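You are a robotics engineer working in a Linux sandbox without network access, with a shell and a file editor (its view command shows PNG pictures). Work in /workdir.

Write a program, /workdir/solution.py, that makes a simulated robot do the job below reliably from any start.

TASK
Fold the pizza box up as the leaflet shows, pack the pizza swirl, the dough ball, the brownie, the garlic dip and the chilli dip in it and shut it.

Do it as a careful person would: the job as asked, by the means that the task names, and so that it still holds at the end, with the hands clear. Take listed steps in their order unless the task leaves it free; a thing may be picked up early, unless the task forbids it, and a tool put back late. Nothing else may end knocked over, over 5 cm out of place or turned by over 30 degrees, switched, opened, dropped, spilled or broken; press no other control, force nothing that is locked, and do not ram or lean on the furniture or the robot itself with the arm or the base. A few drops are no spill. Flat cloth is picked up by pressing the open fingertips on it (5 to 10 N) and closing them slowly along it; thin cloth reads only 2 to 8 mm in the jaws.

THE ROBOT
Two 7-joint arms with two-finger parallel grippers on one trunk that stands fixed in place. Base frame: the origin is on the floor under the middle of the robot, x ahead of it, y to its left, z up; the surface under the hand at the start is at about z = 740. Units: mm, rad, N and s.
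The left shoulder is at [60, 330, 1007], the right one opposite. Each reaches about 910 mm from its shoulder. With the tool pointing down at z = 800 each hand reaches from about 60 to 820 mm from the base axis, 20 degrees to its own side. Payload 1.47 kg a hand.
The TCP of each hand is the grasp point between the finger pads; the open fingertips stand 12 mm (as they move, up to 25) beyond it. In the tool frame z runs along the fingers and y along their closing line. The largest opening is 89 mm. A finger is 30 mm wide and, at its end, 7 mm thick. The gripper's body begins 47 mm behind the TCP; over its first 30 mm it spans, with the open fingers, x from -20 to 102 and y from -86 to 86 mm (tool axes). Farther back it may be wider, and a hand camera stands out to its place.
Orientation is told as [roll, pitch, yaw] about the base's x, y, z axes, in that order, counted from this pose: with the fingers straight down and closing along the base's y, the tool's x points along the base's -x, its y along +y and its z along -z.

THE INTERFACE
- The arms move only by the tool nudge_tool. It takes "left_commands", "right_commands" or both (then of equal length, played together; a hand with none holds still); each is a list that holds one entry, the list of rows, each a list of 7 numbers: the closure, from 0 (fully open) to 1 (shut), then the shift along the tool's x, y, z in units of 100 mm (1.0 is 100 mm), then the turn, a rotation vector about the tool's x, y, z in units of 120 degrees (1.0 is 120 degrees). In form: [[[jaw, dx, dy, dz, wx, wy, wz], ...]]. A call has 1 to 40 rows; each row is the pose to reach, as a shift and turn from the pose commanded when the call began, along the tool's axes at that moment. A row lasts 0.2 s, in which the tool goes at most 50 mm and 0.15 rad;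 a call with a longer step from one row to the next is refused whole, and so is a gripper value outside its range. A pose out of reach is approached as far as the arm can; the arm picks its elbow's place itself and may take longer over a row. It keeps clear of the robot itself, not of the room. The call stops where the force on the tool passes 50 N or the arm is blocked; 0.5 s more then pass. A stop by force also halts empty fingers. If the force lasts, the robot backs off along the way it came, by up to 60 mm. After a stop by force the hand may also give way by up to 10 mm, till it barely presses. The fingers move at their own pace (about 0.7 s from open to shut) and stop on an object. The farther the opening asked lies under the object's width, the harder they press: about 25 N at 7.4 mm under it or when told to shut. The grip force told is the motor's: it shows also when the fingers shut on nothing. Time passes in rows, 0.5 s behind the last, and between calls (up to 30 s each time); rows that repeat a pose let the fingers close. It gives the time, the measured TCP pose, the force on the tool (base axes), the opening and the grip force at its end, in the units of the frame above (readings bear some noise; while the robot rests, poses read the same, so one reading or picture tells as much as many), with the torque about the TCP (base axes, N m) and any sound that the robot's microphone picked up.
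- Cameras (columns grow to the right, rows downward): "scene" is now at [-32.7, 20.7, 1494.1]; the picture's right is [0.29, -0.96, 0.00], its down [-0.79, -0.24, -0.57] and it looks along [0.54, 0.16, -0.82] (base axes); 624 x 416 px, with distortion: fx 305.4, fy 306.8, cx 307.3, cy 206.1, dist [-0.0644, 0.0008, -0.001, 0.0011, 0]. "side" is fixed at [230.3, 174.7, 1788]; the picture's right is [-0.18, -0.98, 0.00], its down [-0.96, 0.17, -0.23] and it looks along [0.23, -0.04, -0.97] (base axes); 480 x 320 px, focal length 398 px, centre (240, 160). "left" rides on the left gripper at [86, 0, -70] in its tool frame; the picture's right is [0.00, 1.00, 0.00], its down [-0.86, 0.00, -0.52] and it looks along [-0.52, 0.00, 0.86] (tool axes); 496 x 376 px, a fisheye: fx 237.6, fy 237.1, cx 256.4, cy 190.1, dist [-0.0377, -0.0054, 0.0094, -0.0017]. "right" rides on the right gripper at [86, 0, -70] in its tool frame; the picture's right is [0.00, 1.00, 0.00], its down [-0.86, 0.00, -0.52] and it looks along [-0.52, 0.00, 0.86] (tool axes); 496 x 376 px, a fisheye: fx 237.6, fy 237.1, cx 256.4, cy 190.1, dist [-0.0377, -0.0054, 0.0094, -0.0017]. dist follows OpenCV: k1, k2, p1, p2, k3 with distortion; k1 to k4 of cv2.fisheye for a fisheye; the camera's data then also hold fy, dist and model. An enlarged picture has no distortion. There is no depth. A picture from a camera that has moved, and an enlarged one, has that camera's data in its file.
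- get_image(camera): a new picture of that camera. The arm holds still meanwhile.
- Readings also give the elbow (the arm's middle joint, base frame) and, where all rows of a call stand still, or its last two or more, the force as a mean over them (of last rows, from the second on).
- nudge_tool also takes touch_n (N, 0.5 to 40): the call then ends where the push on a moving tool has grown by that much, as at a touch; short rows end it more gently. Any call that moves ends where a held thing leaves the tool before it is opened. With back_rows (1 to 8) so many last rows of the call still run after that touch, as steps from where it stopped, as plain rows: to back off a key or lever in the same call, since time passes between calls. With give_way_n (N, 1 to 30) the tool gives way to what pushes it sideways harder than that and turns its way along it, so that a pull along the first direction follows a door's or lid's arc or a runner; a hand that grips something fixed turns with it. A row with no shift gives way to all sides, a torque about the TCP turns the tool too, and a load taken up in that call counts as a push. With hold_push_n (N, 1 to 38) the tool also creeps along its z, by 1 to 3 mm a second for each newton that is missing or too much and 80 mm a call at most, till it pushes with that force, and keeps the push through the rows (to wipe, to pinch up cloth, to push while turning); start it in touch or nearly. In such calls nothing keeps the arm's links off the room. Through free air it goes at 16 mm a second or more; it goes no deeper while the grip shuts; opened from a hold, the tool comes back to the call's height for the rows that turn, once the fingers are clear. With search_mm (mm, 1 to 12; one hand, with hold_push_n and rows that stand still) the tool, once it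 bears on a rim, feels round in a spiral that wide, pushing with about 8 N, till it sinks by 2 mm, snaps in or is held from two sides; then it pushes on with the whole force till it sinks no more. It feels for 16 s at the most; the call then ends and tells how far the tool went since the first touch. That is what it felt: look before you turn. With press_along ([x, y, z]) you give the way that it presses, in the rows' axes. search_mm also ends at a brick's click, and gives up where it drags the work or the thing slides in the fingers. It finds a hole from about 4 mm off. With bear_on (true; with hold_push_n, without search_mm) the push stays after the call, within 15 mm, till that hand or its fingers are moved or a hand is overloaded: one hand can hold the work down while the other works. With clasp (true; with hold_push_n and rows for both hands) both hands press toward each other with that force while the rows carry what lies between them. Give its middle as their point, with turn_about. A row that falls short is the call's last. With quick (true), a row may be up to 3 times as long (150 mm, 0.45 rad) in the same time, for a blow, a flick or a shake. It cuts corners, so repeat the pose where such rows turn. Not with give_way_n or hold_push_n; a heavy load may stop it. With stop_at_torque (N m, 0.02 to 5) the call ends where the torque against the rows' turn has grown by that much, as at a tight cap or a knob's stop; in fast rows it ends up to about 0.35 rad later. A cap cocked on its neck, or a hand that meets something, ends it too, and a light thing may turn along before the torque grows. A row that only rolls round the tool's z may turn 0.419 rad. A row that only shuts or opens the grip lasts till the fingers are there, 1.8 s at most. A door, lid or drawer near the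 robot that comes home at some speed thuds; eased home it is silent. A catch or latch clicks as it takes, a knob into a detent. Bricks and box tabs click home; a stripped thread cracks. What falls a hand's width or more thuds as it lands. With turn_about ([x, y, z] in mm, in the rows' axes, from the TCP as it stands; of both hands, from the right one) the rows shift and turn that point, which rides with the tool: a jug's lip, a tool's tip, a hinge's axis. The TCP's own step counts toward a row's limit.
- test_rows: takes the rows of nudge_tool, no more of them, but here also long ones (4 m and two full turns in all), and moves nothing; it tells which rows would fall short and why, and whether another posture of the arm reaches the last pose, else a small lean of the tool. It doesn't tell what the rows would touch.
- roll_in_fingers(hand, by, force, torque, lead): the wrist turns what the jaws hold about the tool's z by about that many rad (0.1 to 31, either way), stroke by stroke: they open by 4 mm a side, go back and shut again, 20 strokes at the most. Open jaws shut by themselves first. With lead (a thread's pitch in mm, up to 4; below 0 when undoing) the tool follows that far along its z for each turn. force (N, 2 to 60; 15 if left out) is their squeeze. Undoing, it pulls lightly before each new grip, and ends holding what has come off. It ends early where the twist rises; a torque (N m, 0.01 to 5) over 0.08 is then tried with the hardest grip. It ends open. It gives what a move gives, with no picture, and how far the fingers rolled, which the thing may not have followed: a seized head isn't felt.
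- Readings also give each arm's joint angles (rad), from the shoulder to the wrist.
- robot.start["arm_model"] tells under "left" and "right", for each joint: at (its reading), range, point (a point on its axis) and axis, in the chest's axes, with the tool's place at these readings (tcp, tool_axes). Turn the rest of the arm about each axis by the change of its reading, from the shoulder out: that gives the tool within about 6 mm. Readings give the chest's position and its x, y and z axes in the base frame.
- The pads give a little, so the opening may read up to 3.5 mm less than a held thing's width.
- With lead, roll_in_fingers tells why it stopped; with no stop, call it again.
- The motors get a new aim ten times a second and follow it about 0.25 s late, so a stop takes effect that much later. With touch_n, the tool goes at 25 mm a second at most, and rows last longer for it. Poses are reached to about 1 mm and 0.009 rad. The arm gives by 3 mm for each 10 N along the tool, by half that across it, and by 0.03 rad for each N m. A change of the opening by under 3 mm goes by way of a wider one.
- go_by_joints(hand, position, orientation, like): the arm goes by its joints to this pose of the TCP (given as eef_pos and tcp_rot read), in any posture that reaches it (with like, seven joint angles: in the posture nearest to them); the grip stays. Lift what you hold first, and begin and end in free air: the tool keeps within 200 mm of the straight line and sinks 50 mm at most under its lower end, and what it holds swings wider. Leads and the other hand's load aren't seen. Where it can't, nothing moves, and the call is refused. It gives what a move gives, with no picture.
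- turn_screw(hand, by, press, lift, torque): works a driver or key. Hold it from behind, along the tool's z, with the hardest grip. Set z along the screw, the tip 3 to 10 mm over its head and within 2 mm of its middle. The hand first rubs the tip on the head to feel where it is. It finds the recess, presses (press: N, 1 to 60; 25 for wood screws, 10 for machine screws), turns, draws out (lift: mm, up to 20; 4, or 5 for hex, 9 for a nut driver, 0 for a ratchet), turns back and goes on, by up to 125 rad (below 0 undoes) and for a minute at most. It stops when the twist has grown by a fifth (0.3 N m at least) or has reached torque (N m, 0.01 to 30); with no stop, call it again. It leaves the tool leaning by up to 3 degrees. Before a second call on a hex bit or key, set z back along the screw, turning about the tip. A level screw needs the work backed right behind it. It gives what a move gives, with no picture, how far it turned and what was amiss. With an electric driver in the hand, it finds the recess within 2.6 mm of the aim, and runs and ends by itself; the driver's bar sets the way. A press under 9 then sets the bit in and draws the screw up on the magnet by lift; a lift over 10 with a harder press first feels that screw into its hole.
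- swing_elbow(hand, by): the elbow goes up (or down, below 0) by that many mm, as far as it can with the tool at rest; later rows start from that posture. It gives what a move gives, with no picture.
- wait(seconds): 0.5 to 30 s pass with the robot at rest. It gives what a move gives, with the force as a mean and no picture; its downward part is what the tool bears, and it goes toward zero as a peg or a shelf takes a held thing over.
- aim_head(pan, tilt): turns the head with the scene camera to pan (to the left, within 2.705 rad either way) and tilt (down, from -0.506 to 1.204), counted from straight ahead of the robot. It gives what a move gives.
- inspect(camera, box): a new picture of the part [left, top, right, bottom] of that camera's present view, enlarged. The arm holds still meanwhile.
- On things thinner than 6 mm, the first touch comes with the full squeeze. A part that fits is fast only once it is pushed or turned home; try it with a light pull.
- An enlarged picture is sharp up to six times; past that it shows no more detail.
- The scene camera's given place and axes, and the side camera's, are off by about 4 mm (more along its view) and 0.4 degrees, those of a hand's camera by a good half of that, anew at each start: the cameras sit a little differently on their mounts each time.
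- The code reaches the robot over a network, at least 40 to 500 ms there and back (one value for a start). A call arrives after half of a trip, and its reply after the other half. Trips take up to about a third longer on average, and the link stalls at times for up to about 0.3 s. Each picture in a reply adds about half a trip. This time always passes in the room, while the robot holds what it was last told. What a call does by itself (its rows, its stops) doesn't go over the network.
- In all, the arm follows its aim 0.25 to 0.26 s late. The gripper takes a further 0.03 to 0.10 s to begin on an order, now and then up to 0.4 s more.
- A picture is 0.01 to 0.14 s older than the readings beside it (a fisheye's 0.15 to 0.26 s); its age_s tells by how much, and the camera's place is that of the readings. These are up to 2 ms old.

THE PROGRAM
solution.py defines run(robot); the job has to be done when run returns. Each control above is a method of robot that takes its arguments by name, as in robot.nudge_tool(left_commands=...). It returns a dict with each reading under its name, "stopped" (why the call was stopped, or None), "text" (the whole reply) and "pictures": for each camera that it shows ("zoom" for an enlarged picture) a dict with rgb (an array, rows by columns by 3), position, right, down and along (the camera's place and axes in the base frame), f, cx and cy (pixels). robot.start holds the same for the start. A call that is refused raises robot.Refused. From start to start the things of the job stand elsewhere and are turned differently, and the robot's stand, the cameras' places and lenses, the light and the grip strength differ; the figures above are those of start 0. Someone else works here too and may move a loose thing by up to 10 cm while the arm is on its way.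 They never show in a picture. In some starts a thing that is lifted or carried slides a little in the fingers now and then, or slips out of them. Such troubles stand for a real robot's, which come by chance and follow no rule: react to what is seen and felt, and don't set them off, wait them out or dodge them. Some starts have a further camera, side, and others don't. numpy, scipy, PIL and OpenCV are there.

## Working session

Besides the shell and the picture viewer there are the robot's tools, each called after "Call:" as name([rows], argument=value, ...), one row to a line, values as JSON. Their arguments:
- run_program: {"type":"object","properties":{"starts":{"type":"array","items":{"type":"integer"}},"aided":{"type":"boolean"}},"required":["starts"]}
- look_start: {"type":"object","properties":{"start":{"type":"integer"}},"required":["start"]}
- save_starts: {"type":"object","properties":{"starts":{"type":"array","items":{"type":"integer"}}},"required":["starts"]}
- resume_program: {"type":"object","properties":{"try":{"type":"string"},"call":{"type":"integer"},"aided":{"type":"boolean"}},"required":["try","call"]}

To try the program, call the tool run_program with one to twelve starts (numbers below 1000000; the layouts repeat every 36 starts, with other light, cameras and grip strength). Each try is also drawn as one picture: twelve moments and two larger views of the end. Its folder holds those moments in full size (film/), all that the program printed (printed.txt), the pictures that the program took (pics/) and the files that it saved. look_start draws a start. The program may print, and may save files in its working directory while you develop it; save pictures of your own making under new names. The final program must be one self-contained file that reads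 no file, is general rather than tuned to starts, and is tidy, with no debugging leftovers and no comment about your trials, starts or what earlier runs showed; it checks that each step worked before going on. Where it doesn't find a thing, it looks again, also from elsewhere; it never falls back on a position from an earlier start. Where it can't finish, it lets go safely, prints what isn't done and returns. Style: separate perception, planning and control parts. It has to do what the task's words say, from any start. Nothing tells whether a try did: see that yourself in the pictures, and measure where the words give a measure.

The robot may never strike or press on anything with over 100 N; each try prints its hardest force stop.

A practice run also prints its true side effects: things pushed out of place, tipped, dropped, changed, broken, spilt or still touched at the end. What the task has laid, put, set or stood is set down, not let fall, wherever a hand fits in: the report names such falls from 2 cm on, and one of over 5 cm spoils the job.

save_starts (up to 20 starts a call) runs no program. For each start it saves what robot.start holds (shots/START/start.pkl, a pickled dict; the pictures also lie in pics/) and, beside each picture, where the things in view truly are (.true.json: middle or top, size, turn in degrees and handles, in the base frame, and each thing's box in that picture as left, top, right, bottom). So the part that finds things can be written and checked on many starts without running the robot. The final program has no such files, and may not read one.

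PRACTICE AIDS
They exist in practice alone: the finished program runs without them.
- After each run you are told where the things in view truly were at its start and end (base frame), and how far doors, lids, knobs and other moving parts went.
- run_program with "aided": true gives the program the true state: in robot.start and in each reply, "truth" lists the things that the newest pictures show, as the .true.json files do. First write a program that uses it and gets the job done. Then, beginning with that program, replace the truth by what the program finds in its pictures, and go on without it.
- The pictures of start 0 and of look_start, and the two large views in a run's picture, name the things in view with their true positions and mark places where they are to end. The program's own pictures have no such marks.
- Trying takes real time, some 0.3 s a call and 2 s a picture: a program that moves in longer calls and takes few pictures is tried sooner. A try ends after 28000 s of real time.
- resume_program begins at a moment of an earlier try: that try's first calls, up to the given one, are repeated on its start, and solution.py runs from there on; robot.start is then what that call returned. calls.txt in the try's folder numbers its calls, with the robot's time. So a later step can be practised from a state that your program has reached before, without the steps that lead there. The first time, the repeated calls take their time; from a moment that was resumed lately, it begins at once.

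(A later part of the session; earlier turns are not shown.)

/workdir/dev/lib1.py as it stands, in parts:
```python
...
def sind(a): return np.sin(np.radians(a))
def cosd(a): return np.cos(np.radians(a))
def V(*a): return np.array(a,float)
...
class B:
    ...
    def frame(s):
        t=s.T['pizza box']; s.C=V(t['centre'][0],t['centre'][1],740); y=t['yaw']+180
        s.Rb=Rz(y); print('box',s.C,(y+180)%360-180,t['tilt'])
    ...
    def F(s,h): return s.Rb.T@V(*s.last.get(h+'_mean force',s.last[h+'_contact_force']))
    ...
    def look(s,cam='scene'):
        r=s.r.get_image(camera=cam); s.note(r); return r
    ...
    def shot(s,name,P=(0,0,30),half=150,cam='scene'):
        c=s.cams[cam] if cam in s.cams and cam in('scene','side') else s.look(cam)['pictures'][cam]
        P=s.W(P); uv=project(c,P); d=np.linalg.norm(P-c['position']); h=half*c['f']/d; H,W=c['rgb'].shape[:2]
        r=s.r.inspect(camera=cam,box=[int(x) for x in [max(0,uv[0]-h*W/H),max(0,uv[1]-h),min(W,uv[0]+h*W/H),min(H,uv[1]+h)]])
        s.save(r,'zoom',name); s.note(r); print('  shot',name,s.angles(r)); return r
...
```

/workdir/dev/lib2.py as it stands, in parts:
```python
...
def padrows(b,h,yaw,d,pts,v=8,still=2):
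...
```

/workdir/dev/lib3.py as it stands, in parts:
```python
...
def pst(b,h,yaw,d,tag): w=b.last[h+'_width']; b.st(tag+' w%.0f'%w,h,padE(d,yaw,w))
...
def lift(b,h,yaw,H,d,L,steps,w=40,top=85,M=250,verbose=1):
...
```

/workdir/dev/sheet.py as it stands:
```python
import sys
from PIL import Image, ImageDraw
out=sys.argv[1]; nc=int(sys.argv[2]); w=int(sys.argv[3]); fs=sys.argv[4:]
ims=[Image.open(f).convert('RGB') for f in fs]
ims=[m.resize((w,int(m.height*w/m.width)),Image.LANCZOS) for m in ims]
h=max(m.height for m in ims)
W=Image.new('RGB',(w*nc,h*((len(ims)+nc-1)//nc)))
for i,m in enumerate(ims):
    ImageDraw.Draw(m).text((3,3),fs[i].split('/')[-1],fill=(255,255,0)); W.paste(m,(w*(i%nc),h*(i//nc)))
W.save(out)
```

```bash
cd /workdir && ls dev && cat dev/lib1.py
```

```text
e1.py
e2.py
e3.py
e4.py
e5.py
e6.py
fitk.py
grect.py
layouts.py
lib0.py
lib1.py
lib2.py
lib3.py
rect.py
sheet.py
import numpy as np, cv2, pickle, time
from scipy.spatial.transform import Rotation as Rot, Slerp
from PIL import Image
np.set_printoptions(precision=1,suppress=True,linewidth=200)
R0=np.diag([-1.,1.,-1.])
def rpy2R(r): return Rot.from_euler('xyz',r).as_matrix()@R0
def R2rpy(R): return Rot.from_matrix(R@R0.T).as_euler('xyz')
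def Rz(a): return Rot.from_euler('z',a,degrees=True).as_matrix()
def Rx(a): return Rot.from_euler('x',a,degrees=True).as_matrix()
def Ry(a): return Rot.from_euler('y',a,degrees=True).as_matrix()
def sind(a): return np.sin(np.radians(a))
def cosd(a): return np.cos(np.radians(a))
def V(*a): return np.array(a,float)
TIP=V(0,0,24.5)
HS=('left','right')
SHORT={'left side':'Ls','right side':'Rs','left front ear':'Lfe','right front ear':'Rfe','left back ear':'Lbe','right back ear':'Rbe','front wall':'f1','wall top':'f2','inner wall':'f3','back wall':'k1','lid':'k2','lid flap':'k3','left lid wing':'Lw','right lid wing':'Rw'}
LOG=[]
class B:
    def __init__(s,robot):
        s.r=robot; s.last=robot.start; s.cmd={}
        for h in HS: s.sync(h)
        s.jaw={h:(1. if robot.start[h+'_width']<2 else 1-robot.start[h+'_width']/89) for h in HS}
        s.C=V(0,0,740); s.Rb=np.eye(3); s.T={}; s.cams={}
        s.note(robot.start)
    def note(s,r):
        for t in r.get('truth') or []: s.T[t['name'].replace('pizza box ','')]=t
        for k,p in (r.get('pictures') or {}).items(): s.cams[k]=p
    def frame(s):
        t=s.T['pizza box']; s.C=V(t['centre'][0],t['centre'][1],740); y=t['yaw']+180
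        s.Rb=Rz(y); print('box',s.C,(y+180)%360-180,t['tilt'])
    def meas(s,h): return V(*s.last[h+'_eef_pos']),rpy2R(s.last[h+'_tcp_rot'])
    def sync(s,h): s.cmd[h]=s.meas(h)
    def W(s,p): return s.C+s.Rb@V(*p)
    def at(s,h,off=TIP):
        p,R=s.meas(h); return s.Rb.T@(p+R@off-s.C)
    def cat(s,h,off=TIP):
        p,R=s.cmd[h]; return s.Rb.T@(p+R@off-s.C)
    def ori(s,h): return s.Rb.T@s.cmd[h][1]
    def F(s,h): return s.Rb.T@V(*s.last.get(h+'_mean force',s.last[h+'_contact_force']))
    def plan(s,h,wps,off=TIP,v=30,w=0.13):
        p0,Ra=s.cmd[h]; q0=p0+Ra@off; j=s.jaw[h]; out=[]
        for wp in wps:
            q=s.W(wp[0]) if wp[0] is not None else q0; R=s.Rb@wp[1] if len(wp)>1 and wp[1] is not None else Ra
            if len(wp)>2: j=wp[2]
            rv=Rot.from_matrix(Ra.T@R).as_rotvec()
            n=max(1,int(np.ceil(max(np.linalg.norm(q-q0)/v,np.linalg.norm(rv)/w)-1e-6)))
            for i in range(1,n+1):
                Ri=Ra@Rot.from_rotvec(rv*i/n).as_matrix(); out.append((q0+(q-q0)*i/n-Ri@off,Ri,j))
            q0,Ra=q,R
        return out
    def play(s,plans,**kw):
        n=max(len(p) for p in plans.values())
        plans={h:p+[p[-1]]*(n-len(p)) for h,p in plans.items()}
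        i=0
        while i<n:
            k=min(40,n-i)
            for h,pl in plans.items():
                for m in range(k):
                    if np.linalg.norm(Rot.from_matrix(s.cmd[h][1].T@pl[i+m][1]).as_rotvec())>2.6: k=m;break
            a={}
            for h,pl in plans.items():
                p0,Ra=s.cmd[h]
                a[h+'_commands']=[[[float(j),*(Ra.T@(p-p0)/100),*(Rot.from_matrix(Ra.T@R).as_rotvec()/np.radians(120))] for p,R,j in pl[i:i+k]]]
            r=s.r.nudge_tool(**a,**kw); s.last=r; s.note(r)
            for h,pl in plans.items():
                old=s.cmd[h]
                s.cmd[h]=pl[i+k-1][:2]; s.jaw[h]=pl[i+k-1][2]
                e=np.linalg.norm(s.meas(h)[0]-s.cmd[h][0])
                if not r['stopped'] and not kw: LOG.append((h,s.cmd[h],s.meas(h),r[h+'_joint angles'],r.get(h+'_mean force'),r[h+'_contact_force'],r[h+'_wrist_torque'])); pickle.dump((s.r.start.get('arm_model'),s.r.start['chest position'],LOG),open('log.pkl','wb'))
                if r['stopped'] and 'row\'s line' in r['stopped']:
                    seq=[old]+[x[:2] for x in pl[i:i+k]]; m=s.meas(h)[0]; best=None
                    for (pa,Ra),(pb,Rb) in zip(seq,seq[1:]):
                        d=pb-pa; t=np.clip((m-pa)@d/max(d@d,1e-9),0,1); e=np.linalg.norm(pa+t*d-m)
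                        if best is None or e<best[0]: best=(e,pa+t*d,Ra@Rot.from_rotvec(t*Rot.from_matrix(Ra.T@Rb).as_rotvec()).as_matrix())
                    s.cmd[h]=best[1:]
                elif r['stopped'] or 'hold_push_n' in kw: s.sync(h)
                elif e>8+np.linalg.norm(r[h+'_contact_force']): print('  !! off by',h,round(e,1),[l for l in r['text'].split('\n') if ':' not in l[:32] and 'allow a turn' not in l]); s.sync(h)
            if r['stopped']:
                if 'touch_n' not in kw: print('  !! stopped',r['stopped'])
                return r
            i+=k
        return r
    def path(s,h,wps,off=TIP,v=30,w=0.13,**kw): return s.play({h:s.plan(h,wps,off,v,w)},**kw)
    def go(s,h,p,R=None,jaw=None,**kw): return s.path(h,[(p,R,s.jaw[h] if jaw is None else jaw)],**kw)
    def look(s,cam='scene'):
        r=s.r.get_image(camera=cam); s.note(r); return r
    def angles(s,r=None):
        r=r or s.last
        return ' '.join(sorted(f"{SHORT[t['name'][10:]]}={t['now']:.0f}" for t in r.get('truth') or [] if 'now' in t and abs(t['now'])>0.7))+' '+' '.join('@%d,%d,%d y%d t%d'%(*t['centre'],(t['yaw']+360)%360-180,t['tilt']) for t in r.get('truth') or [] if t['name']=='pizza box')
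    def st(s,tag,h,off=TIP):
        A=s.angles().split(); print(f"{tag} t={s.last['t']:.0f} {h[0]}",*s.at(h,off).round(1),'F',*s.F(h).round(1),'|',*[a for a in A if a not in getattr(s,'pa',[])]); s.pa=A
    def save(s,r,cam,name):
        p=r['pictures'][cam]; Image.fromarray(p['rgb']).save(name+'.png')
    def shot(s,name,P=(0,0,30),half=150,cam='scene'):
        c=s.cams[cam] if cam in s.cams and cam in('scene','side') else s.look(cam)['pictures'][cam]
        P=s.W(P); uv=project(c,P); d=np.linalg.norm(P-c['position']); h=half*c['f']/d; H,W=c['rgb'].shape[:2]
        r=s.r.inspect(camera=cam,box=[int(x) for x in [max(0,uv[0]-h*W/H),max(0,uv[1]-h),min(W,uv[0]+h*W/H),min(H,uv[1]+h)]])
        s.save(r,'zoom',name); s.note(r); print('  shot',name,s.angles(r)); return r
def project(c,P):
    P=np.asarray(P,float)-c['position']; x=P@c['right']; y=P@c['down']; z=P@c['along']
    m=c.get('model'); fy=c.get('fy',c['f'])
    if m=='fisheye':
        r=np.hypot(x,y); t=np.arctan2(r,z); k=c['dist']; td=t*(1+k[0]*t**2+k[1]*t**4+k[2]*t**6+k[3]*t**8); sc=td/np.maximum(r,1e-9); u,v=x*sc,y*sc
    else:
        u,v=x/z,y/z
        if m=='radial':
            k1,k2,p1,p2,k3=c['dist']; r2=u*u+v*v; f=1+k1*r2+k2*r2**2+k3*r2**3
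            u,v=u*f+2*p1*u*v+p2*(r2+2*u*u),v*f+p1*(r2+2*v*v)+2*p2*u*v
    return np.stack([c['f']*u+c['cx'],fy*v+c['cy']],-1)
def tipz(w): return 12+np.sqrt(55**2-(35.465-(89-w)/2)**2)-42.04
def J(w): return float(np.clip(1-w/89,0,1))
def raw(b,h,poses):
    "poses: (tcp in box frame,R in box frame,w)"
    return [(b.W(p),b.Rb@R,J(w)) for p,R,w in poses]
S={'left':1,'right':-1}
def RS(h,l=15): return Ry(l*S[h])@Rz(-180 if h=='left' else 0)@R0
def up(b,h,z):
    p=b.at(h); b.sync(h); p[2]=z; b.go(h,p,v=40)
def turn(b,h,p,R,yaw_from,yaw_to,jaw):
    n=int(abs(yaw_to-yaw_from)//100)+1; p0=b.cat(h)
    b.path(h,[(p0+(V(*p)-p0)*i/n,Rz(yaw_from+(yaw_to-yaw_from)*i/n)@R0,jaw) for i in range(1,n)]+[(p,R,jaw)],v=40)
def hold(b,h,x,y,R,F=24):
    b.go(h,(x,y,12),R,1,v=40)
    b.go(h,(x,y,-3),touch_n=3,v=3)
    b.play({h:[(*b.cmd[h],1)]*4},hold_push_n=F,bear_on=True); b.st('hold',h)
class Arm:
    def __init__(s,start,h):
        m=start['arm_model'][h]; s.h=h; s.q0=V(*m['at']); s.ax=np.array(m['axis']); s.ax/=np.linalg.norm(s.ax,axis=1)[:,None]
        c=V(*start['chest position']); s.pt=np.array(m['point'])+c; s.p0=V(*m['tcp'])+c; s.R0=np.array(m['tool_axes']).T; s.rng=np.array(m['range'])
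    def fk(s,q):
        R=np.eye(3); t=np.zeros(3); ax=[]; pt=[]
        for i in range(7):
            a=R@s.ax[i]; p=R@s.pt[i]+t; ax.append(a); pt.append(p)
            Q=Rot.from_rotvec(a*(q[i]-s.q0[i])).as_matrix(); R=Q@R; t=Q@(t-p)+p
        return R@s.p0+t,R@s.R0,np.array(ax),np.array(pt)
    def jac(s,q):
        p,R,ax,pt=s.fk(q); return np.vstack([np.cross(ax,p-pt).T,ax.T])
    def ik(s,p,R,j3=0):
        az=np.arctan2(p[1]-s.pt[0][1],p[0]-s.pt[0][0]); sg=s.ax[0][2]
        q=V(az*sg,0.2,j3,1.4,0,1.2,0)
        Rq=s.fk(q)[1]; q[6]=Rot.from_matrix(Rq.T@R).as_rotvec()[2]*np.sign(s.fk(q)[2][6]@Rq[:,2])
        for _ in range(60):
            pq,Rq,_,_=s.fk(q); e=np.r_[p-pq,200*Rot.from_matrix(R@Rq.T).as_rotvec()]; Jm=s.jac(q); Jm[3:]*=200; Jm[:,2]=0
            d=Jm.T@np.linalg.solve(Jm@Jm.T+25*np.eye(6),e); q=np.clip(q+d/max(1,np.abs(d).max()/0.3),*s.rng.T)
        return q,np.linalg.norm(e)
def home(b,h,p,R,j3=0):
    a=Arm(b.r.start,h); R=b.Rb@R; P=b.W(p)-R@TIP; q,e=a.ik(P,R,j3)
    b.last=b.r.go_by_joints(hand=h,position=[float(x) for x in P],orientation=[float(x) for x in R2rpy(R)],like=[float(x) for x in q]); b.sync(h)
    print('home',h,np.degrees(q),round(e,1),np.degrees(b.last[h+'_joint angles']),b.last['stopped'])
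def jo(b): print('   q',*[np.degrees(b.last[h+'_joint angles']).round() for h in HS])
```

```bash
cd /workdir && cat dev/lib2.py dev/lib3.py dev/e5.py
```

```text
Z=V(0,0,1)
def padR(d,l,yaw):
    "lean outward (d) by l"
    return Rot.from_rotvec(np.cross(Z,d)*np.radians(l)).as_matrix()@Rz(yaw)@R0
def padE(d,yaw,w): return V(0,w/2*np.sign((Rz(yaw)@R0)[:,1]@d),tipz(w))
def lift(b,h,yaw,H,d,L,steps,bite=6,w=40,top=85):
    H=V(*H); d=V(*d); R=padR(d,8,yaw); E=padE(d,yaw,w)
    b.path(h,[(H+d*(L+12)+Z*top,R,J(w)),(H+d*(L+10)+Z*10,R,J(w))],E,v=30)
    b.go(h,H+d*(L+9)-Z*5,off=E,touch_n=3,v=2); z0=b.cat(h,E)[2]
    b.path(h,[(H+d*(L+4)+Z*(z0-2),R)]+[(H+d*(L-bite)+Z*(z0-2),R)]*3,E,v=2); b.st('edge',h,E)
    u=lambda a:d*cosd(a)+Z*sind(a); t=lambda a:-d*sind(a)+Z*cosd(a)
    for a,P in steps:
        m=b.at(h,E)-H; c=b.cat(h,E)-H; f=b.F(h); r=np.hypot(m@d,m[2]); a0=np.degrees(np.arctan2(m[2],m@d))
        rad=(c-m)@u(a0)-(0.4*(P-f@u(a0)) if m[2]>3 else 0); tan=(c-m)@t(a0) if m[2]>3 else 1
        n=int(np.ceil(np.radians(abs(a-a0))*r/5))
        b.path(h,[(H+u(x)*(r+rad)+t(x)*tan,R) for x in list(np.linspace(a0,a,n+1)[1:])+[a,a]],E,v=8); b.st(f'a{a}',h,E)
    b.go(h,H+u(a)*L+d*20+Z*3,off=E)
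def padrows(b,h,yaw,d,pts,v=8,still=2):
    "pts: (point of outer pad corner, w, lean)"
    out=[]; w0=89*(1-b.jaw[h]); z=b.ori(h)[:,2]; q0=np.r_[b.cat(h,padE(d,yaw,w0)),w0,np.degrees(np.arctan2(-z@d,-z[2]))]
    for p,w,l in pts:
        q=np.r_[p,w,l]; n=int(max(1,np.ceil(np.linalg.norm((q-q0)[:4])/v),np.ceil(abs(q[4]-q0[4])/7)))
        for i in range(1,n+1):
            x=q0+(q-q0)*i/n; R=padR(d,x[4],yaw); out.append((x[:3]-R@padE(d,yaw,x[3]),R,x[3]))
        q0=q
    r=b.play({h:raw(b,h,out+[out[-1]]*still)})
    if 'click' in r['text']: print('   ',[l for l in r['text'].split('\n') if 'click' in l])
def padpt(H,d,L,a,l,deep=18):
    u=lambda a:d*cosd(a)+Z*sind(a); c=max(a,90-l)
    return H+Z*1.5+L*u(a)-deep*u(c)+1.5*(d*sind(c)-Z*cosd(c))
def ear(b,h,s,f,amax,T):
    R=Rx(-8*f)@RS(h,10 if s==S[h] else 0)
    def P(g,z=14):
        u=V(-s*sind(g),f*cosd(g),0); n=V(s*cosd(g),f*sind(g),0)
        return V(s*92,f*93.3,z)+35*u+n*(1.5+15*abs(n[0])+11*abs(n[1]))
    b.path(h,[(P(0,85)+V(s*42,0,0),R,1),(P(0)+V(s*42,0,0),R,1),(P(0)+V(s*10,0,0),R,1)],v=30)
    b.path(h,[(P(g),R,1) for g in range(0,amax+1,10)]+[(P(amax),R,1)]*2,v=8); b.st('ear',h); b.last=b.r.wait(seconds=T)
    b.path(h,[(P(g),R,1) for g in range(amax,69,-10)]+[(P(70)+V(0,f*25,0),R,1),(P(70,85)+V(0,f*25,0),R,1)],v=15); pass
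GIVE=V(.0011,.0014,.0019,.0015,.001,.001,.01)
def pst(b,h,yaw,d,tag): w=b.last[h+'_width']; b.st(tag+' w%.0f'%w,h,padE(d,yaw,w))
def comp(b,h,off):
    a=Arm(START,h); p,R,ax,pt=a.fk(V(*b.last[h+'_joint angles'])); Jv=b.Rb.T@np.cross(ax,p+R@off-pt).T
    return Jv@np.diag(GIVE)@Jv.T/1000
def press(b,h,F,off=TIP,n=2):
    for i in range(n):
        c=b.cat(h,off)+comp(b,h,off)@(b.F(h)-V(*F)); b.path(h,[(c,None)]*3,off,v=4)
def hold(b,h,x,y,R,F):
    b.go(h,(x,y,12),R,1,v=40)
    b.go(h,(x,y,-3),touch_n=3,v=2); b.st('touch',h)
    F=V(*F); u=-comp(b,h,TIP)@F; u/=np.linalg.norm(u)
    b.play({h:[(*b.cmd[h],1)]*14},hold_push_n=float(min(38,-u@F)),bear_on=True,press_along=[float(x) for x in b.ori(h).T@u]); b.st(f'hold {u*10}',h)
def letgo(b,h,z=90):
    p=b.at(h); b.sync(h); b.path(h,[(V(p[0],p[1],z),None)],v=25); b.sync(h)
def lift(b,h,yaw,H,d,L,steps,w=40,top=85,M=250,verbose=1):
    H=V(*H); d=V(*d); R=padR(d,8,yaw); E=padE(d,yaw,w)
    b.path(h,[(H+d*(L+12)+Z*top,R,J(w)),(H+d*(L+10)+Z*8,R,J(w))],E,v=30)
    C=comp(b,h,E); b.path(h,[(H+d*(L+8)+Z*.3,R),(H+d*(L+2)+Z*0,R),(H+d*(L-2)+Z*.3-C@(4*d+2*Z),R)]+[(None,R)]*2,E,v=2); b.st('touch',h,E)
    press(b,h,d*steps[0][1]+Z*2,E,1); b.st('edge',h,E); H=H+Z*1.5
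    u=lambda a:d*cosd(a)+Z*sind(a); t=lambda a:-d*sind(a)+Z*cosd(a); top=0
    for a,P in steps:
        m=b.at(h,E)-H; c=b.cat(h,E)-H; f=b.F(h); r=np.hypot(m@d,m[2]); a0=np.degrees(np.arctan2(m[2],m@d)); C=comp(b,h,E)
        T=min(M*a/(18*L/53),M)/L if a>top else M/L*max(0,1-(top-a)/33); top=max(a,top)
        assert a<top or f@u(a0)>2,'lost'; side=m-d*(m@d)-Z*m[2]; e0=c-m; e1=e0+C@(f-(P*u(a)-T*t(a)))
        n=int(np.ceil(np.radians(abs(a-a0))*r/5))
        b.path(h,[(H+side+u(a0+(a-a0)*s)*r+e0+(e1-e0)*s,R) for s in list(np.arange(1,n+1)/n)+[1,1]],E,v=8)
        if verbose or a==max(steps)[0]: b.st(f'a{a}',h,E)
    b.go(h,H+u(a)*L+d*20+Z*3,off=E)
LIFT=[(8,11),(16,11),(26,11),(38,10),(52,8),(62,7),(48,4),(34,1)]
def overfold(b,h,yaw,H,d,L,amax,deep=12,lean=20,n=6,w=40,a0=30):
    rows=lambda pts,**kw:padrows(b,h,yaw,d,pts,**kw); P=lambda a:padpt(H,d,L,a,lean,deep)
    rows([(H+d*(L+9)+Z*8,w,lean),(H+d*(L-6)+Z*8,w,lean)])
    rows([(P(a),w,lean) for a in list(range(a0,amax,10))+[amax]])
    E=padE(d,yaw,w)
    for i in range(n):
        e=P(amax)-b.at(h,padE(d,yaw,b.last[h+'_width'])); e*=min(1,6/np.linalg.norm(e))
        if np.linalg.norm(b.F(h))>18: e*=0
        b.path(h,[(b.cat(h,E)+.8*e,None)]*6,E); pst(b,h,yaw,d,'over')
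    rows([(P(a),w,lean) for a in range(amax,69,-10)]+[(H+d*35+Z*45,w,lean),(H+d*35+Z*90,w,15)],v=15); pst(b,h,yaw,d,'rest')
def wall(b,h):
    d=V(S[h],0,0); lift(b,h,-90,d*91.5,d,52.9,LIFT); overfold(b,h,-90,d*91.5,d,53,154)
def sides(b):
    home(b,'right',(-60,-30,170),RS('right'))
    home(b,'left',(150,60,200),padR(V(1,0,0),8,-90))
    b.shot('s0',(0,0,0),150,'side')
    hold(b,'right',-48,0,RS('right',18),(-4,0,27)); b.frame()
    wall(b,'left')
    letgo(b,'right'); turn(b,'right',(-150,0,90),padR(V(-1,0,0),8,-90),0,-90,J(40))
    turn(b,'left',(45,0,90),RS('left',18),-90,-180,1); hold(b,'left',45,0,RS('left',18),(4,0,27)); b.frame()
    wall(b,'right')
    turn(b,'right',(-150,-110,90),RS('right'),-90,0,1)
    ear(b,'right',-1,-1,155,6)
    letgo(b,'left'); b.go('left',(140,0,85))
    b.go('right',(-10,-30,85),Rx(10)@RS('right')); hold(b,'right',-10,-30,Rx(10)@RS('right'),(0,-3,27)); b.frame()
    ear(b,'left',1,-1,155,5); ear(b,'left',1,1,155,5); ear(b,'left',-1,1,155,5)
    b.shot('s1',(0,0,20),150); b.shot('s0',(0,110,0),90,'side')
def chain(f1,f2,f3,s,off=1.5):
    u=lambda a:V(0,cosd(a),sind(a)); A=f1+f2+f3
    return V(0,96.5,1.5)+53*u(f1)+6.8*u(f1+f2)+s*u(A)+off*u(A-90)
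def front(b):
    h='left'; yaw=-180; d=V(0,1,0); H=V(0,151,0)
    st=lambda tag:pst(b,h,yaw,d,tag)
    rows=lambda pts,**kw:padrows(b,h,yaw,d,pts,**kw)
    lift(b,h,yaw,H,d,55.7,[(8,11),(16,12),(26,12),(38,11),(48,10),(57,8),(44,4),(30,1)],verbose=0); st('free')
    rows([((0,225,12),40,45),((0,205,7),40,45),((0,190,7),40,45)]); st('under')
    for f in (15,40,65,90): rows([(chain(x,12,22,28),40,45-x/4) for x in (f-15,f-7,f)]); st(f'f1 {f}')
    b.shot('s1',(0,100,40),110)
    for f in (25,40,55,70,85,100):
        rows([(chain(90,f,30,28+min(3,f/15)),40,22)]); st(f'f2 {f}')
        if np.linalg.norm(b.F(h))>20: break
    b.shot('s2',(0,100,40),110); b.last=b.r.wait(seconds=6); st('held')
    rows([(chain(90,x,25,33),40,22) for x in range(f,19,-15)]+[((0,110,125),40,20),((0,190,110),89,25),((0,190,30),89,25)],v=12); st('rest')
def roll(b):
    h='left'; yaw=-180; d=V(0,1,0); H=V(0,96.5,0)
    st=lambda tag:pst(b,h,yaw,d,tag)
    rows=lambda pts,**kw:padrows(b,h,yaw,d,pts,**kw)
    rows([(padpt(H,d,53,a,l,14),89,l) for a,l in [(50,32),(60,36)]]); st('60')
    rows([(padpt(H,d,53,a,l,12),89,l) for a,l in [(70,40),(80,45),(90,45)]]); st('90'); b.shot('s3',(0,100,30),110)
    for z,w,l in [(42,55,45),(42,50,30),(40,46,15),(36,40,5),(30,32,0),(22,24,0),(22,16,0),(22,9,0),(22,0,0)]:
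        rows([((0,97.5 if w>10 else 93+w/2,z),w,l)],v=5); st('nut')
        if b.F(h)[2]>30: return
        if w in(46,24,0): b.shot(f's4_{w}',(0,100,30),110)
    rows([((0,108,22),30,0)]); rows([((0,108,90),30,0)],v=20); st('end'); b.shot('s5',(0,100,30),110)
def run(robot):
    global START; START=robot.start
    b=B(robot); b.look(); b.frame(); front(b); roll(b)
```

Call:
resume_program(try="032_start2", call=79, aided=true)

```text
start 2: the program ran to its end; ended at 264 s after 46 calls; force stops 0; side effects: pizza box is still touched; pizza box front is still touched; pizza box inner is still touched; picture: runs/033_start2/film.png
truly, at the start (base frame, mm): pizza box middle [477.0, 122.0, 741.0], turned -178.0 degrees; pizza swirl middle [456.0, 439.0, 761.0], turned 77.0 degrees; pizza box inside top [477.0, 121.0, 743.0], turned -178.0 degrees; dough ball middle [549.0, 418.0, 764.0], turned 117.0 degrees; brownie middle [642.0, 397.0, 760.0], turned 85.0 degrees; garlic dip middle [519.0, 504.0, 762.0], turned -103.0 degrees; chilli dip middle [613.0, 483.0, 762.0], turned -83.0 degrees; pizza box back wall middle [481.0, -1.0, 741.0], turned to -0.0 degrees (shut 90.0, open 0.0); pizza box right back ear middle [363.0, -4.0, 741.0], turned to 0.0 degrees (shut 90.0, open 0.0); pizza box lid middle [484.0, -119.0, 741.0], turned to 0.0 degrees (shut 90.0, open 0.0); pizza box left back ear middle [599.0, 3.0, 741.0], turned to 0.0 degrees (shut 90.0, open 0.0); pizza box right side middle [359.0, 119.0, 741.0], turned to 0.0 degrees (shut 90.0, open 0.0); pizza box right lid wing middle [377.0, -126.0, 741.0], turned to 0.0 degrees (shut 90.0, open 0.0); pizza box left side middle [595.0, 126.0, 741.0], turned to 0.0 degrees (shut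 90.0, open 0.0); pizza box left lid wing middle [592.0, -119.0, 741.0], turned to 0.0 degrees (shut 90.0, open 0.0); white serving board middle [558.0, 457.0, 745.0], turned -103.0 degrees
truly, at the end (base frame, mm): pizza box middle [457.0, 137.0, 770.0], turned -177.0 degrees; pizza swirl middle [462.0, 438.0, 761.0], turned 74.0 degrees; pizza box inside top [457.0, 135.0, 771.0], turned -177.0 degrees; dough ball middle [549.0, 418.0, 764.0], turned 117.0 degrees; brownie middle [642.0, 397.0, 760.0], turned 85.0 degrees; garlic dip middle [519.0, 504.0, 762.0], turned -103.0 degrees; chilli dip middle [613.0, 483.0, 762.0], turned -83.0 degrees; pizza box inner wall middle [453.0, 202.0, 843.0], turned to 103.2 degrees (shut 90.0, open 0.0); pizza box wall top middle [452.0, 225.0, 854.0], turned to 17.8 degrees (shut 90.0, open 0.0); pizza box front wall middle [452.0, 228.0, 825.0], turned to 75.9 degrees (shut 90.0, open 0.0); pizza box left front ear middle [515.0, 223.0, 823.0], turned to 88.5 degrees (shut 90.0, open 0.0); pizza box right front ear middle [390.0, 215.0, 823.0], turned to 88.5 degrees (shut 90.0, open 0.0); pizza box right back ear middle [401.0, 34.0, 768.0], turned to 85.5 degrees (shut 90.0, open 0.0); pizza box back wall middle [465.0, 18.0, 741.0], turned to 17.2 degrees (shut 90.0, open 0.0); pizza box left back ear middle [526.0, 44.0, 768.0], turned to 89.6 degrees (shut 90.0, open 0.0); pizza box right side middle [366.0, 124.0, 795.0], turned to 88.8 degrees (shut 90.0, open 0.0)
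truly, parts that move: pizza box back wall turns from 90 (shut) to 0 (open) degrees: -0 at the start, -0 to 17.2 on the way, 17.2 at the end; pizza box right back ear turns from 90 (shut) to 0 (open) degrees: 0 at the start, -25.2 to 146.6 on the way, 85.5 at the end; pizza box lid turns from 90 (shut) to 0 (open) degrees: 0 at the start, -0.1 to 0 on the way, -0.1 at the end; pizza box left back ear turns from 90 (shut) to 0 (open) degrees: 0 at the start, -53.2 to 154.1 on the way, 89.6 at the end; pizza box right side turns from 90 (shut) to 0 (open) degrees: 0 at the start, 0 to 145.5 on the way, 88.8 at the end; pizza box right lid wing turns from 90 (shut) to 0 (open) degrees: 0 at the start, 0 to 0 on the way, 0 at the end; pizza box left side turns from 90 (shut) to 0 (open) degrees: 0 at the start, 0 to 153.4 on the way, 85.5 at the end; pizza box left lid wing turns from 90 (shut) to 0 (open) degrees: 0 at the start, 0 to 0 on the way, 0 at the end
0.3 | @461,116,741
a57 t=203 l 0.6 179.6 46.6 F -1.3 9.0 6.8 | Lfe=91 f2=30 f3=26 @461,115,741
free w40 t=207 l -0.2 218.7 34.4 F 0.6 0.2 0.1 | Ls=86 f2=12 f3=9
under w40 t=210 l -0.0 189.3 7.6 F 0.3 0.1 -0.1 |
f1 15 w41 t=212 l -0.5 173.0 39.2 F 0.1 1.2 -1.5 | f1=14 f2=19 f3=15
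f1 40 w41 t=214 l -0.4 151.1 68.4 F -0.6 1.6 -1.3 | Lfe=91 f1=37 f2=21 f3=16
f1 65 w40 t=216 l 0.3 117.6 85.2 F 0.7 2.1 1.8 | f1=60 f2=22
f1 90 w40 t=219 l 0.3 80.5 86.8 F 0.4 1.3 1.0 | Rfe=89 f1=86 f2=20
  shot s1 Lbe=90 Lfe=91 Rbe=86 Rfe=89 Rs=83 f1=86 f2=20 f3=16 @461,115,741 y2 t0
f2 25 w40 t=220 l 0.6 71.1 81.1 F 0.4 2.2 3.3 | Lfe=94 Rfe=92 f1=91 f2=26 f3=19
f2 40 w40 t=222 l 0.7 64.8 74.2 F -0.8 2.6 3.9 | Lfe=98 Rfe=94 f2=38 f3=24
f2 55 w40 t=223 l 0.8 60.4 65.5 F -1.0 1.6 4.9 | Lfe=101 Rfe=98 f2=55
f2 70 w41 t=224 l 1.6 61.0 56.9 F -0.5 4.0 6.5 | Lfe=102 Rs=84 f2=58 f3=31
f2 85 w42 t=226 l 2.5 63.3 47.7 F 0.5 3.6 6.5 | f2=59 f3=30
f2 100 w43 t=228 l 2.0 67.3 37.2 F 0.7 2.2 4.6 | Lfe=101 f2=60 f3=28
  shot s2 Lbe=90 Lfe=101 Rbe=86 Rfe=98 Rs=84 f1=91 f2=60 f3=28 @461,115,741 y2 t0
held w43 t=234 l 2.0 67.3 37.2 F 0.9 2.2 4.2 |
rest w88 t=240 l -0.5 189.3 31.3 F -0.1 0.1 -0.3 | Lfe=91 Rfe=86 f1=49 f2=33 f3=14
60 w88 t=244 l 0.3 116.9 35.0 F 0.3 0.4 -0.0 | f1=58
90 w88 t=245 l 0.4 98.3 43.8 F 0.3 1.8 0.8 | Rfe=89 f1=86
  shot s3 Lbe=90 Lfe=91 Rbe=86 Rfe=89 Rs=84 f1=86 f2=33 f3=14 @461,115,741 y2 t0
nut w64 t=248 l 0.3 105.8 42.0 F -1.4 4.9 2.2 | Rfe=87 f1=76 f2=40 f3=24
nut w61 t=249 l 0.0 105.9 42.0 F 0.1 4.7 0.5 | f2=51 f3=30
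nut w59 t=251 l 0.3 105.9 42.1 F -0.0 4.6 1.8 | Rfe=88 f1=77 f2=58 f3=39
  shot s4_46 Lbe=90 Lfe=91 Rbe=86 Rfe=88 Rs=84 f1=77 f2=58 f3=39 @461,115,741 y2 t0
nut w55 t=252 l 0.0 106.4 42.0 F -2.8 2.9 8.4 | f1=78 f2=41 f3=68
nut w53 t=254 l 0.4 105.7 41.1 F -6.1 -2.1 15.3 | Rs=85 f1=80 f2=29 f3=85
nut w49 t=255 l 1.1 102.8 30.0 F -3.9 -9.6 9.4 | Lfe=89 Rfe=89 Rs=87 f1=83 f2=19 f3=105
  shot s4_24 Lbe=90 Lfe=89 Rbe=86 Rfe=89 Rs=87 f1=83 f2=19 f3=105 @461,115,741 y2 t0
nut w47 t=257 l 0.9 104.9 28.0 F -1.6 -12.5 4.8 | Rs=88 f3=107 @461,118,741
nut w47 t=258 l 0.5 107.3 27.0 F -1.6 -14.3 3.2 | f1=84 f2=18 f3=109 @460,121,741
nut w46 t=260 l 0.4 107.1 25.7 F -0.3 -13.9 1.6 | f3=111
  shot s4_0 Lbe=90 Lfe=89 Rbe=86 Rfe=89 Rs=88 f1=84 f2=18 f3=111 @460,121,741 y2 t0
end w48 t=264 l -4.4 112.5 81.8 F 3.4 -13.5 -21.2 | Lfe=88 Rfe=88 Rs=89 f1=76 f3=103 k1=17 @457,137,770 y4 t17
  shot s5 Lbe=90 Lfe=88 Rbe=86 Rfe=88 Rs=89 f1=76 f2=18 f3=103 k1=17 @457,137,770 y4 t17
```

```bash
cd /workdir && ls runs/033_start2 && python dev/sheet.py /tmp/a.png 3 520 runs/033_start2/s1.png runs/033_start2/s2.png runs/033_start2/s3.png runs/033_start2/s4_46.png runs/033_start2/s4_24.png runs/033_start2/s4_0.png
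```

```text
calls.txt
film
film.png
log.pkl
pics
printed.txt
s1.png
s2.png
s3.png
s4_0.png
s4_24.png
s4_46.png
s5.png
solution.py
```

View /tmp/a.png

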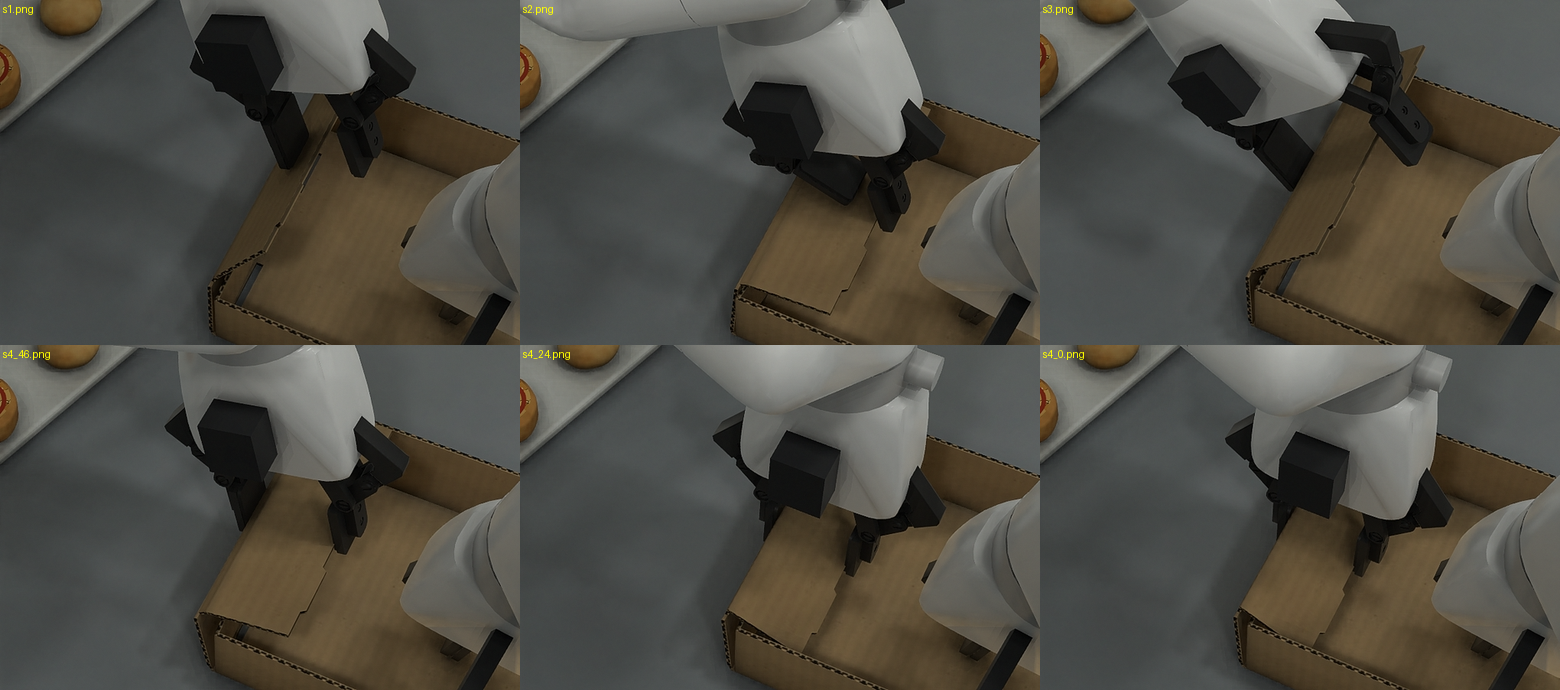

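```bash
cd /workdir && cat > dev/e7.py <<'EOF'
def chain(f1,f2,f3,s,off=1.5):
    u=lambda a:V(0,cosd(a),sind(a)); A=f1+f2+f3
    return V(0,96.5,1.5)+53*u(f1)+6.8*u(f1+f2)+s*u(A)+off*u(A-90)
def front(b):
    h='left'; yaw=-180; d=V(0,1,0); H=V(0,151,0)
    st=lambda tag:pst(b,h,yaw,d,tag)
    rows=lambda pts,**kw:padrows(b,h,yaw,d,pts,**kw)
    lift(b,h,yaw,H,d,55.7,[(8,11),(16,12),(26,12),(38,11),(48,10),(57,8),(44,4),(30,1)],verbose=0); st('free')
    rows([((0,225,12),40,45),((0,205,7),40,45),((0,190,7),40,45)]); st('under')
    rows([(chain(x,12,22,28),40,45-x/4) for x in range(0,91,10)]); st('f1')
    rows([(chain(x,12,22,28),40,22) for x in range(90,39,-10)]+[((0,190,70),46,25),((0,215,45),46,55)],v=12); st('rest')
def roll(b):
    h='left'; yaw=-180; d=V(0,1,0); X=V(10,0,0)
    st=lambda tag:pst(b,h,yaw,d,tag)
    rows=lambda pts,**kw:padrows(b,h,yaw,d,pts,**kw)
    def pt(f1,f2,f3,s,l,w=None):
        P=chain(f1,f2,f3,s)+X; w=w or (97.5-P[1])/cosd(l)
        return P+w*V(0,cosd(l),-sind(l)),w,l
    rows([pt(f,13,10,31,55,46) for f in (45,60,75,85)]); st('up')
    for i,a in enumerate([(28,17,31,55),(40,19,32,46),(50,20,33,38),(62,21,34,30),(73,22,35,22),(83,25,36,14),(88,32,37,8),(88,47,38,3),(88,62,39,0),(88,77,40,0),(88,92,41,0)]):
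        rows([pt(90,*a)],v=6); st('roll')
        if np.linalg.norm(b.F(h))>30: break
        if i in(0,4,8,10): b.shot(f's1_{i}',(0,100,40),110)
    rows([((10,93.5,14),0,0)],still=5); st('shut'); b.shot('s2',(0,100,40),110)
    for z in (10,6): rows([((10,93.5,z),0,0)],v=2); st('drag')
    b.shot('s3',(0,100,40),110)
def run(robot):
    global START; START=robot.start
    b=B(robot); b.look(); b.frame(); front(b); roll(b)
EOF
cat dev/lib1.py dev/lib2.py dev/lib3.py dev/e7.py > solution.py
```

```text
(no output)
```

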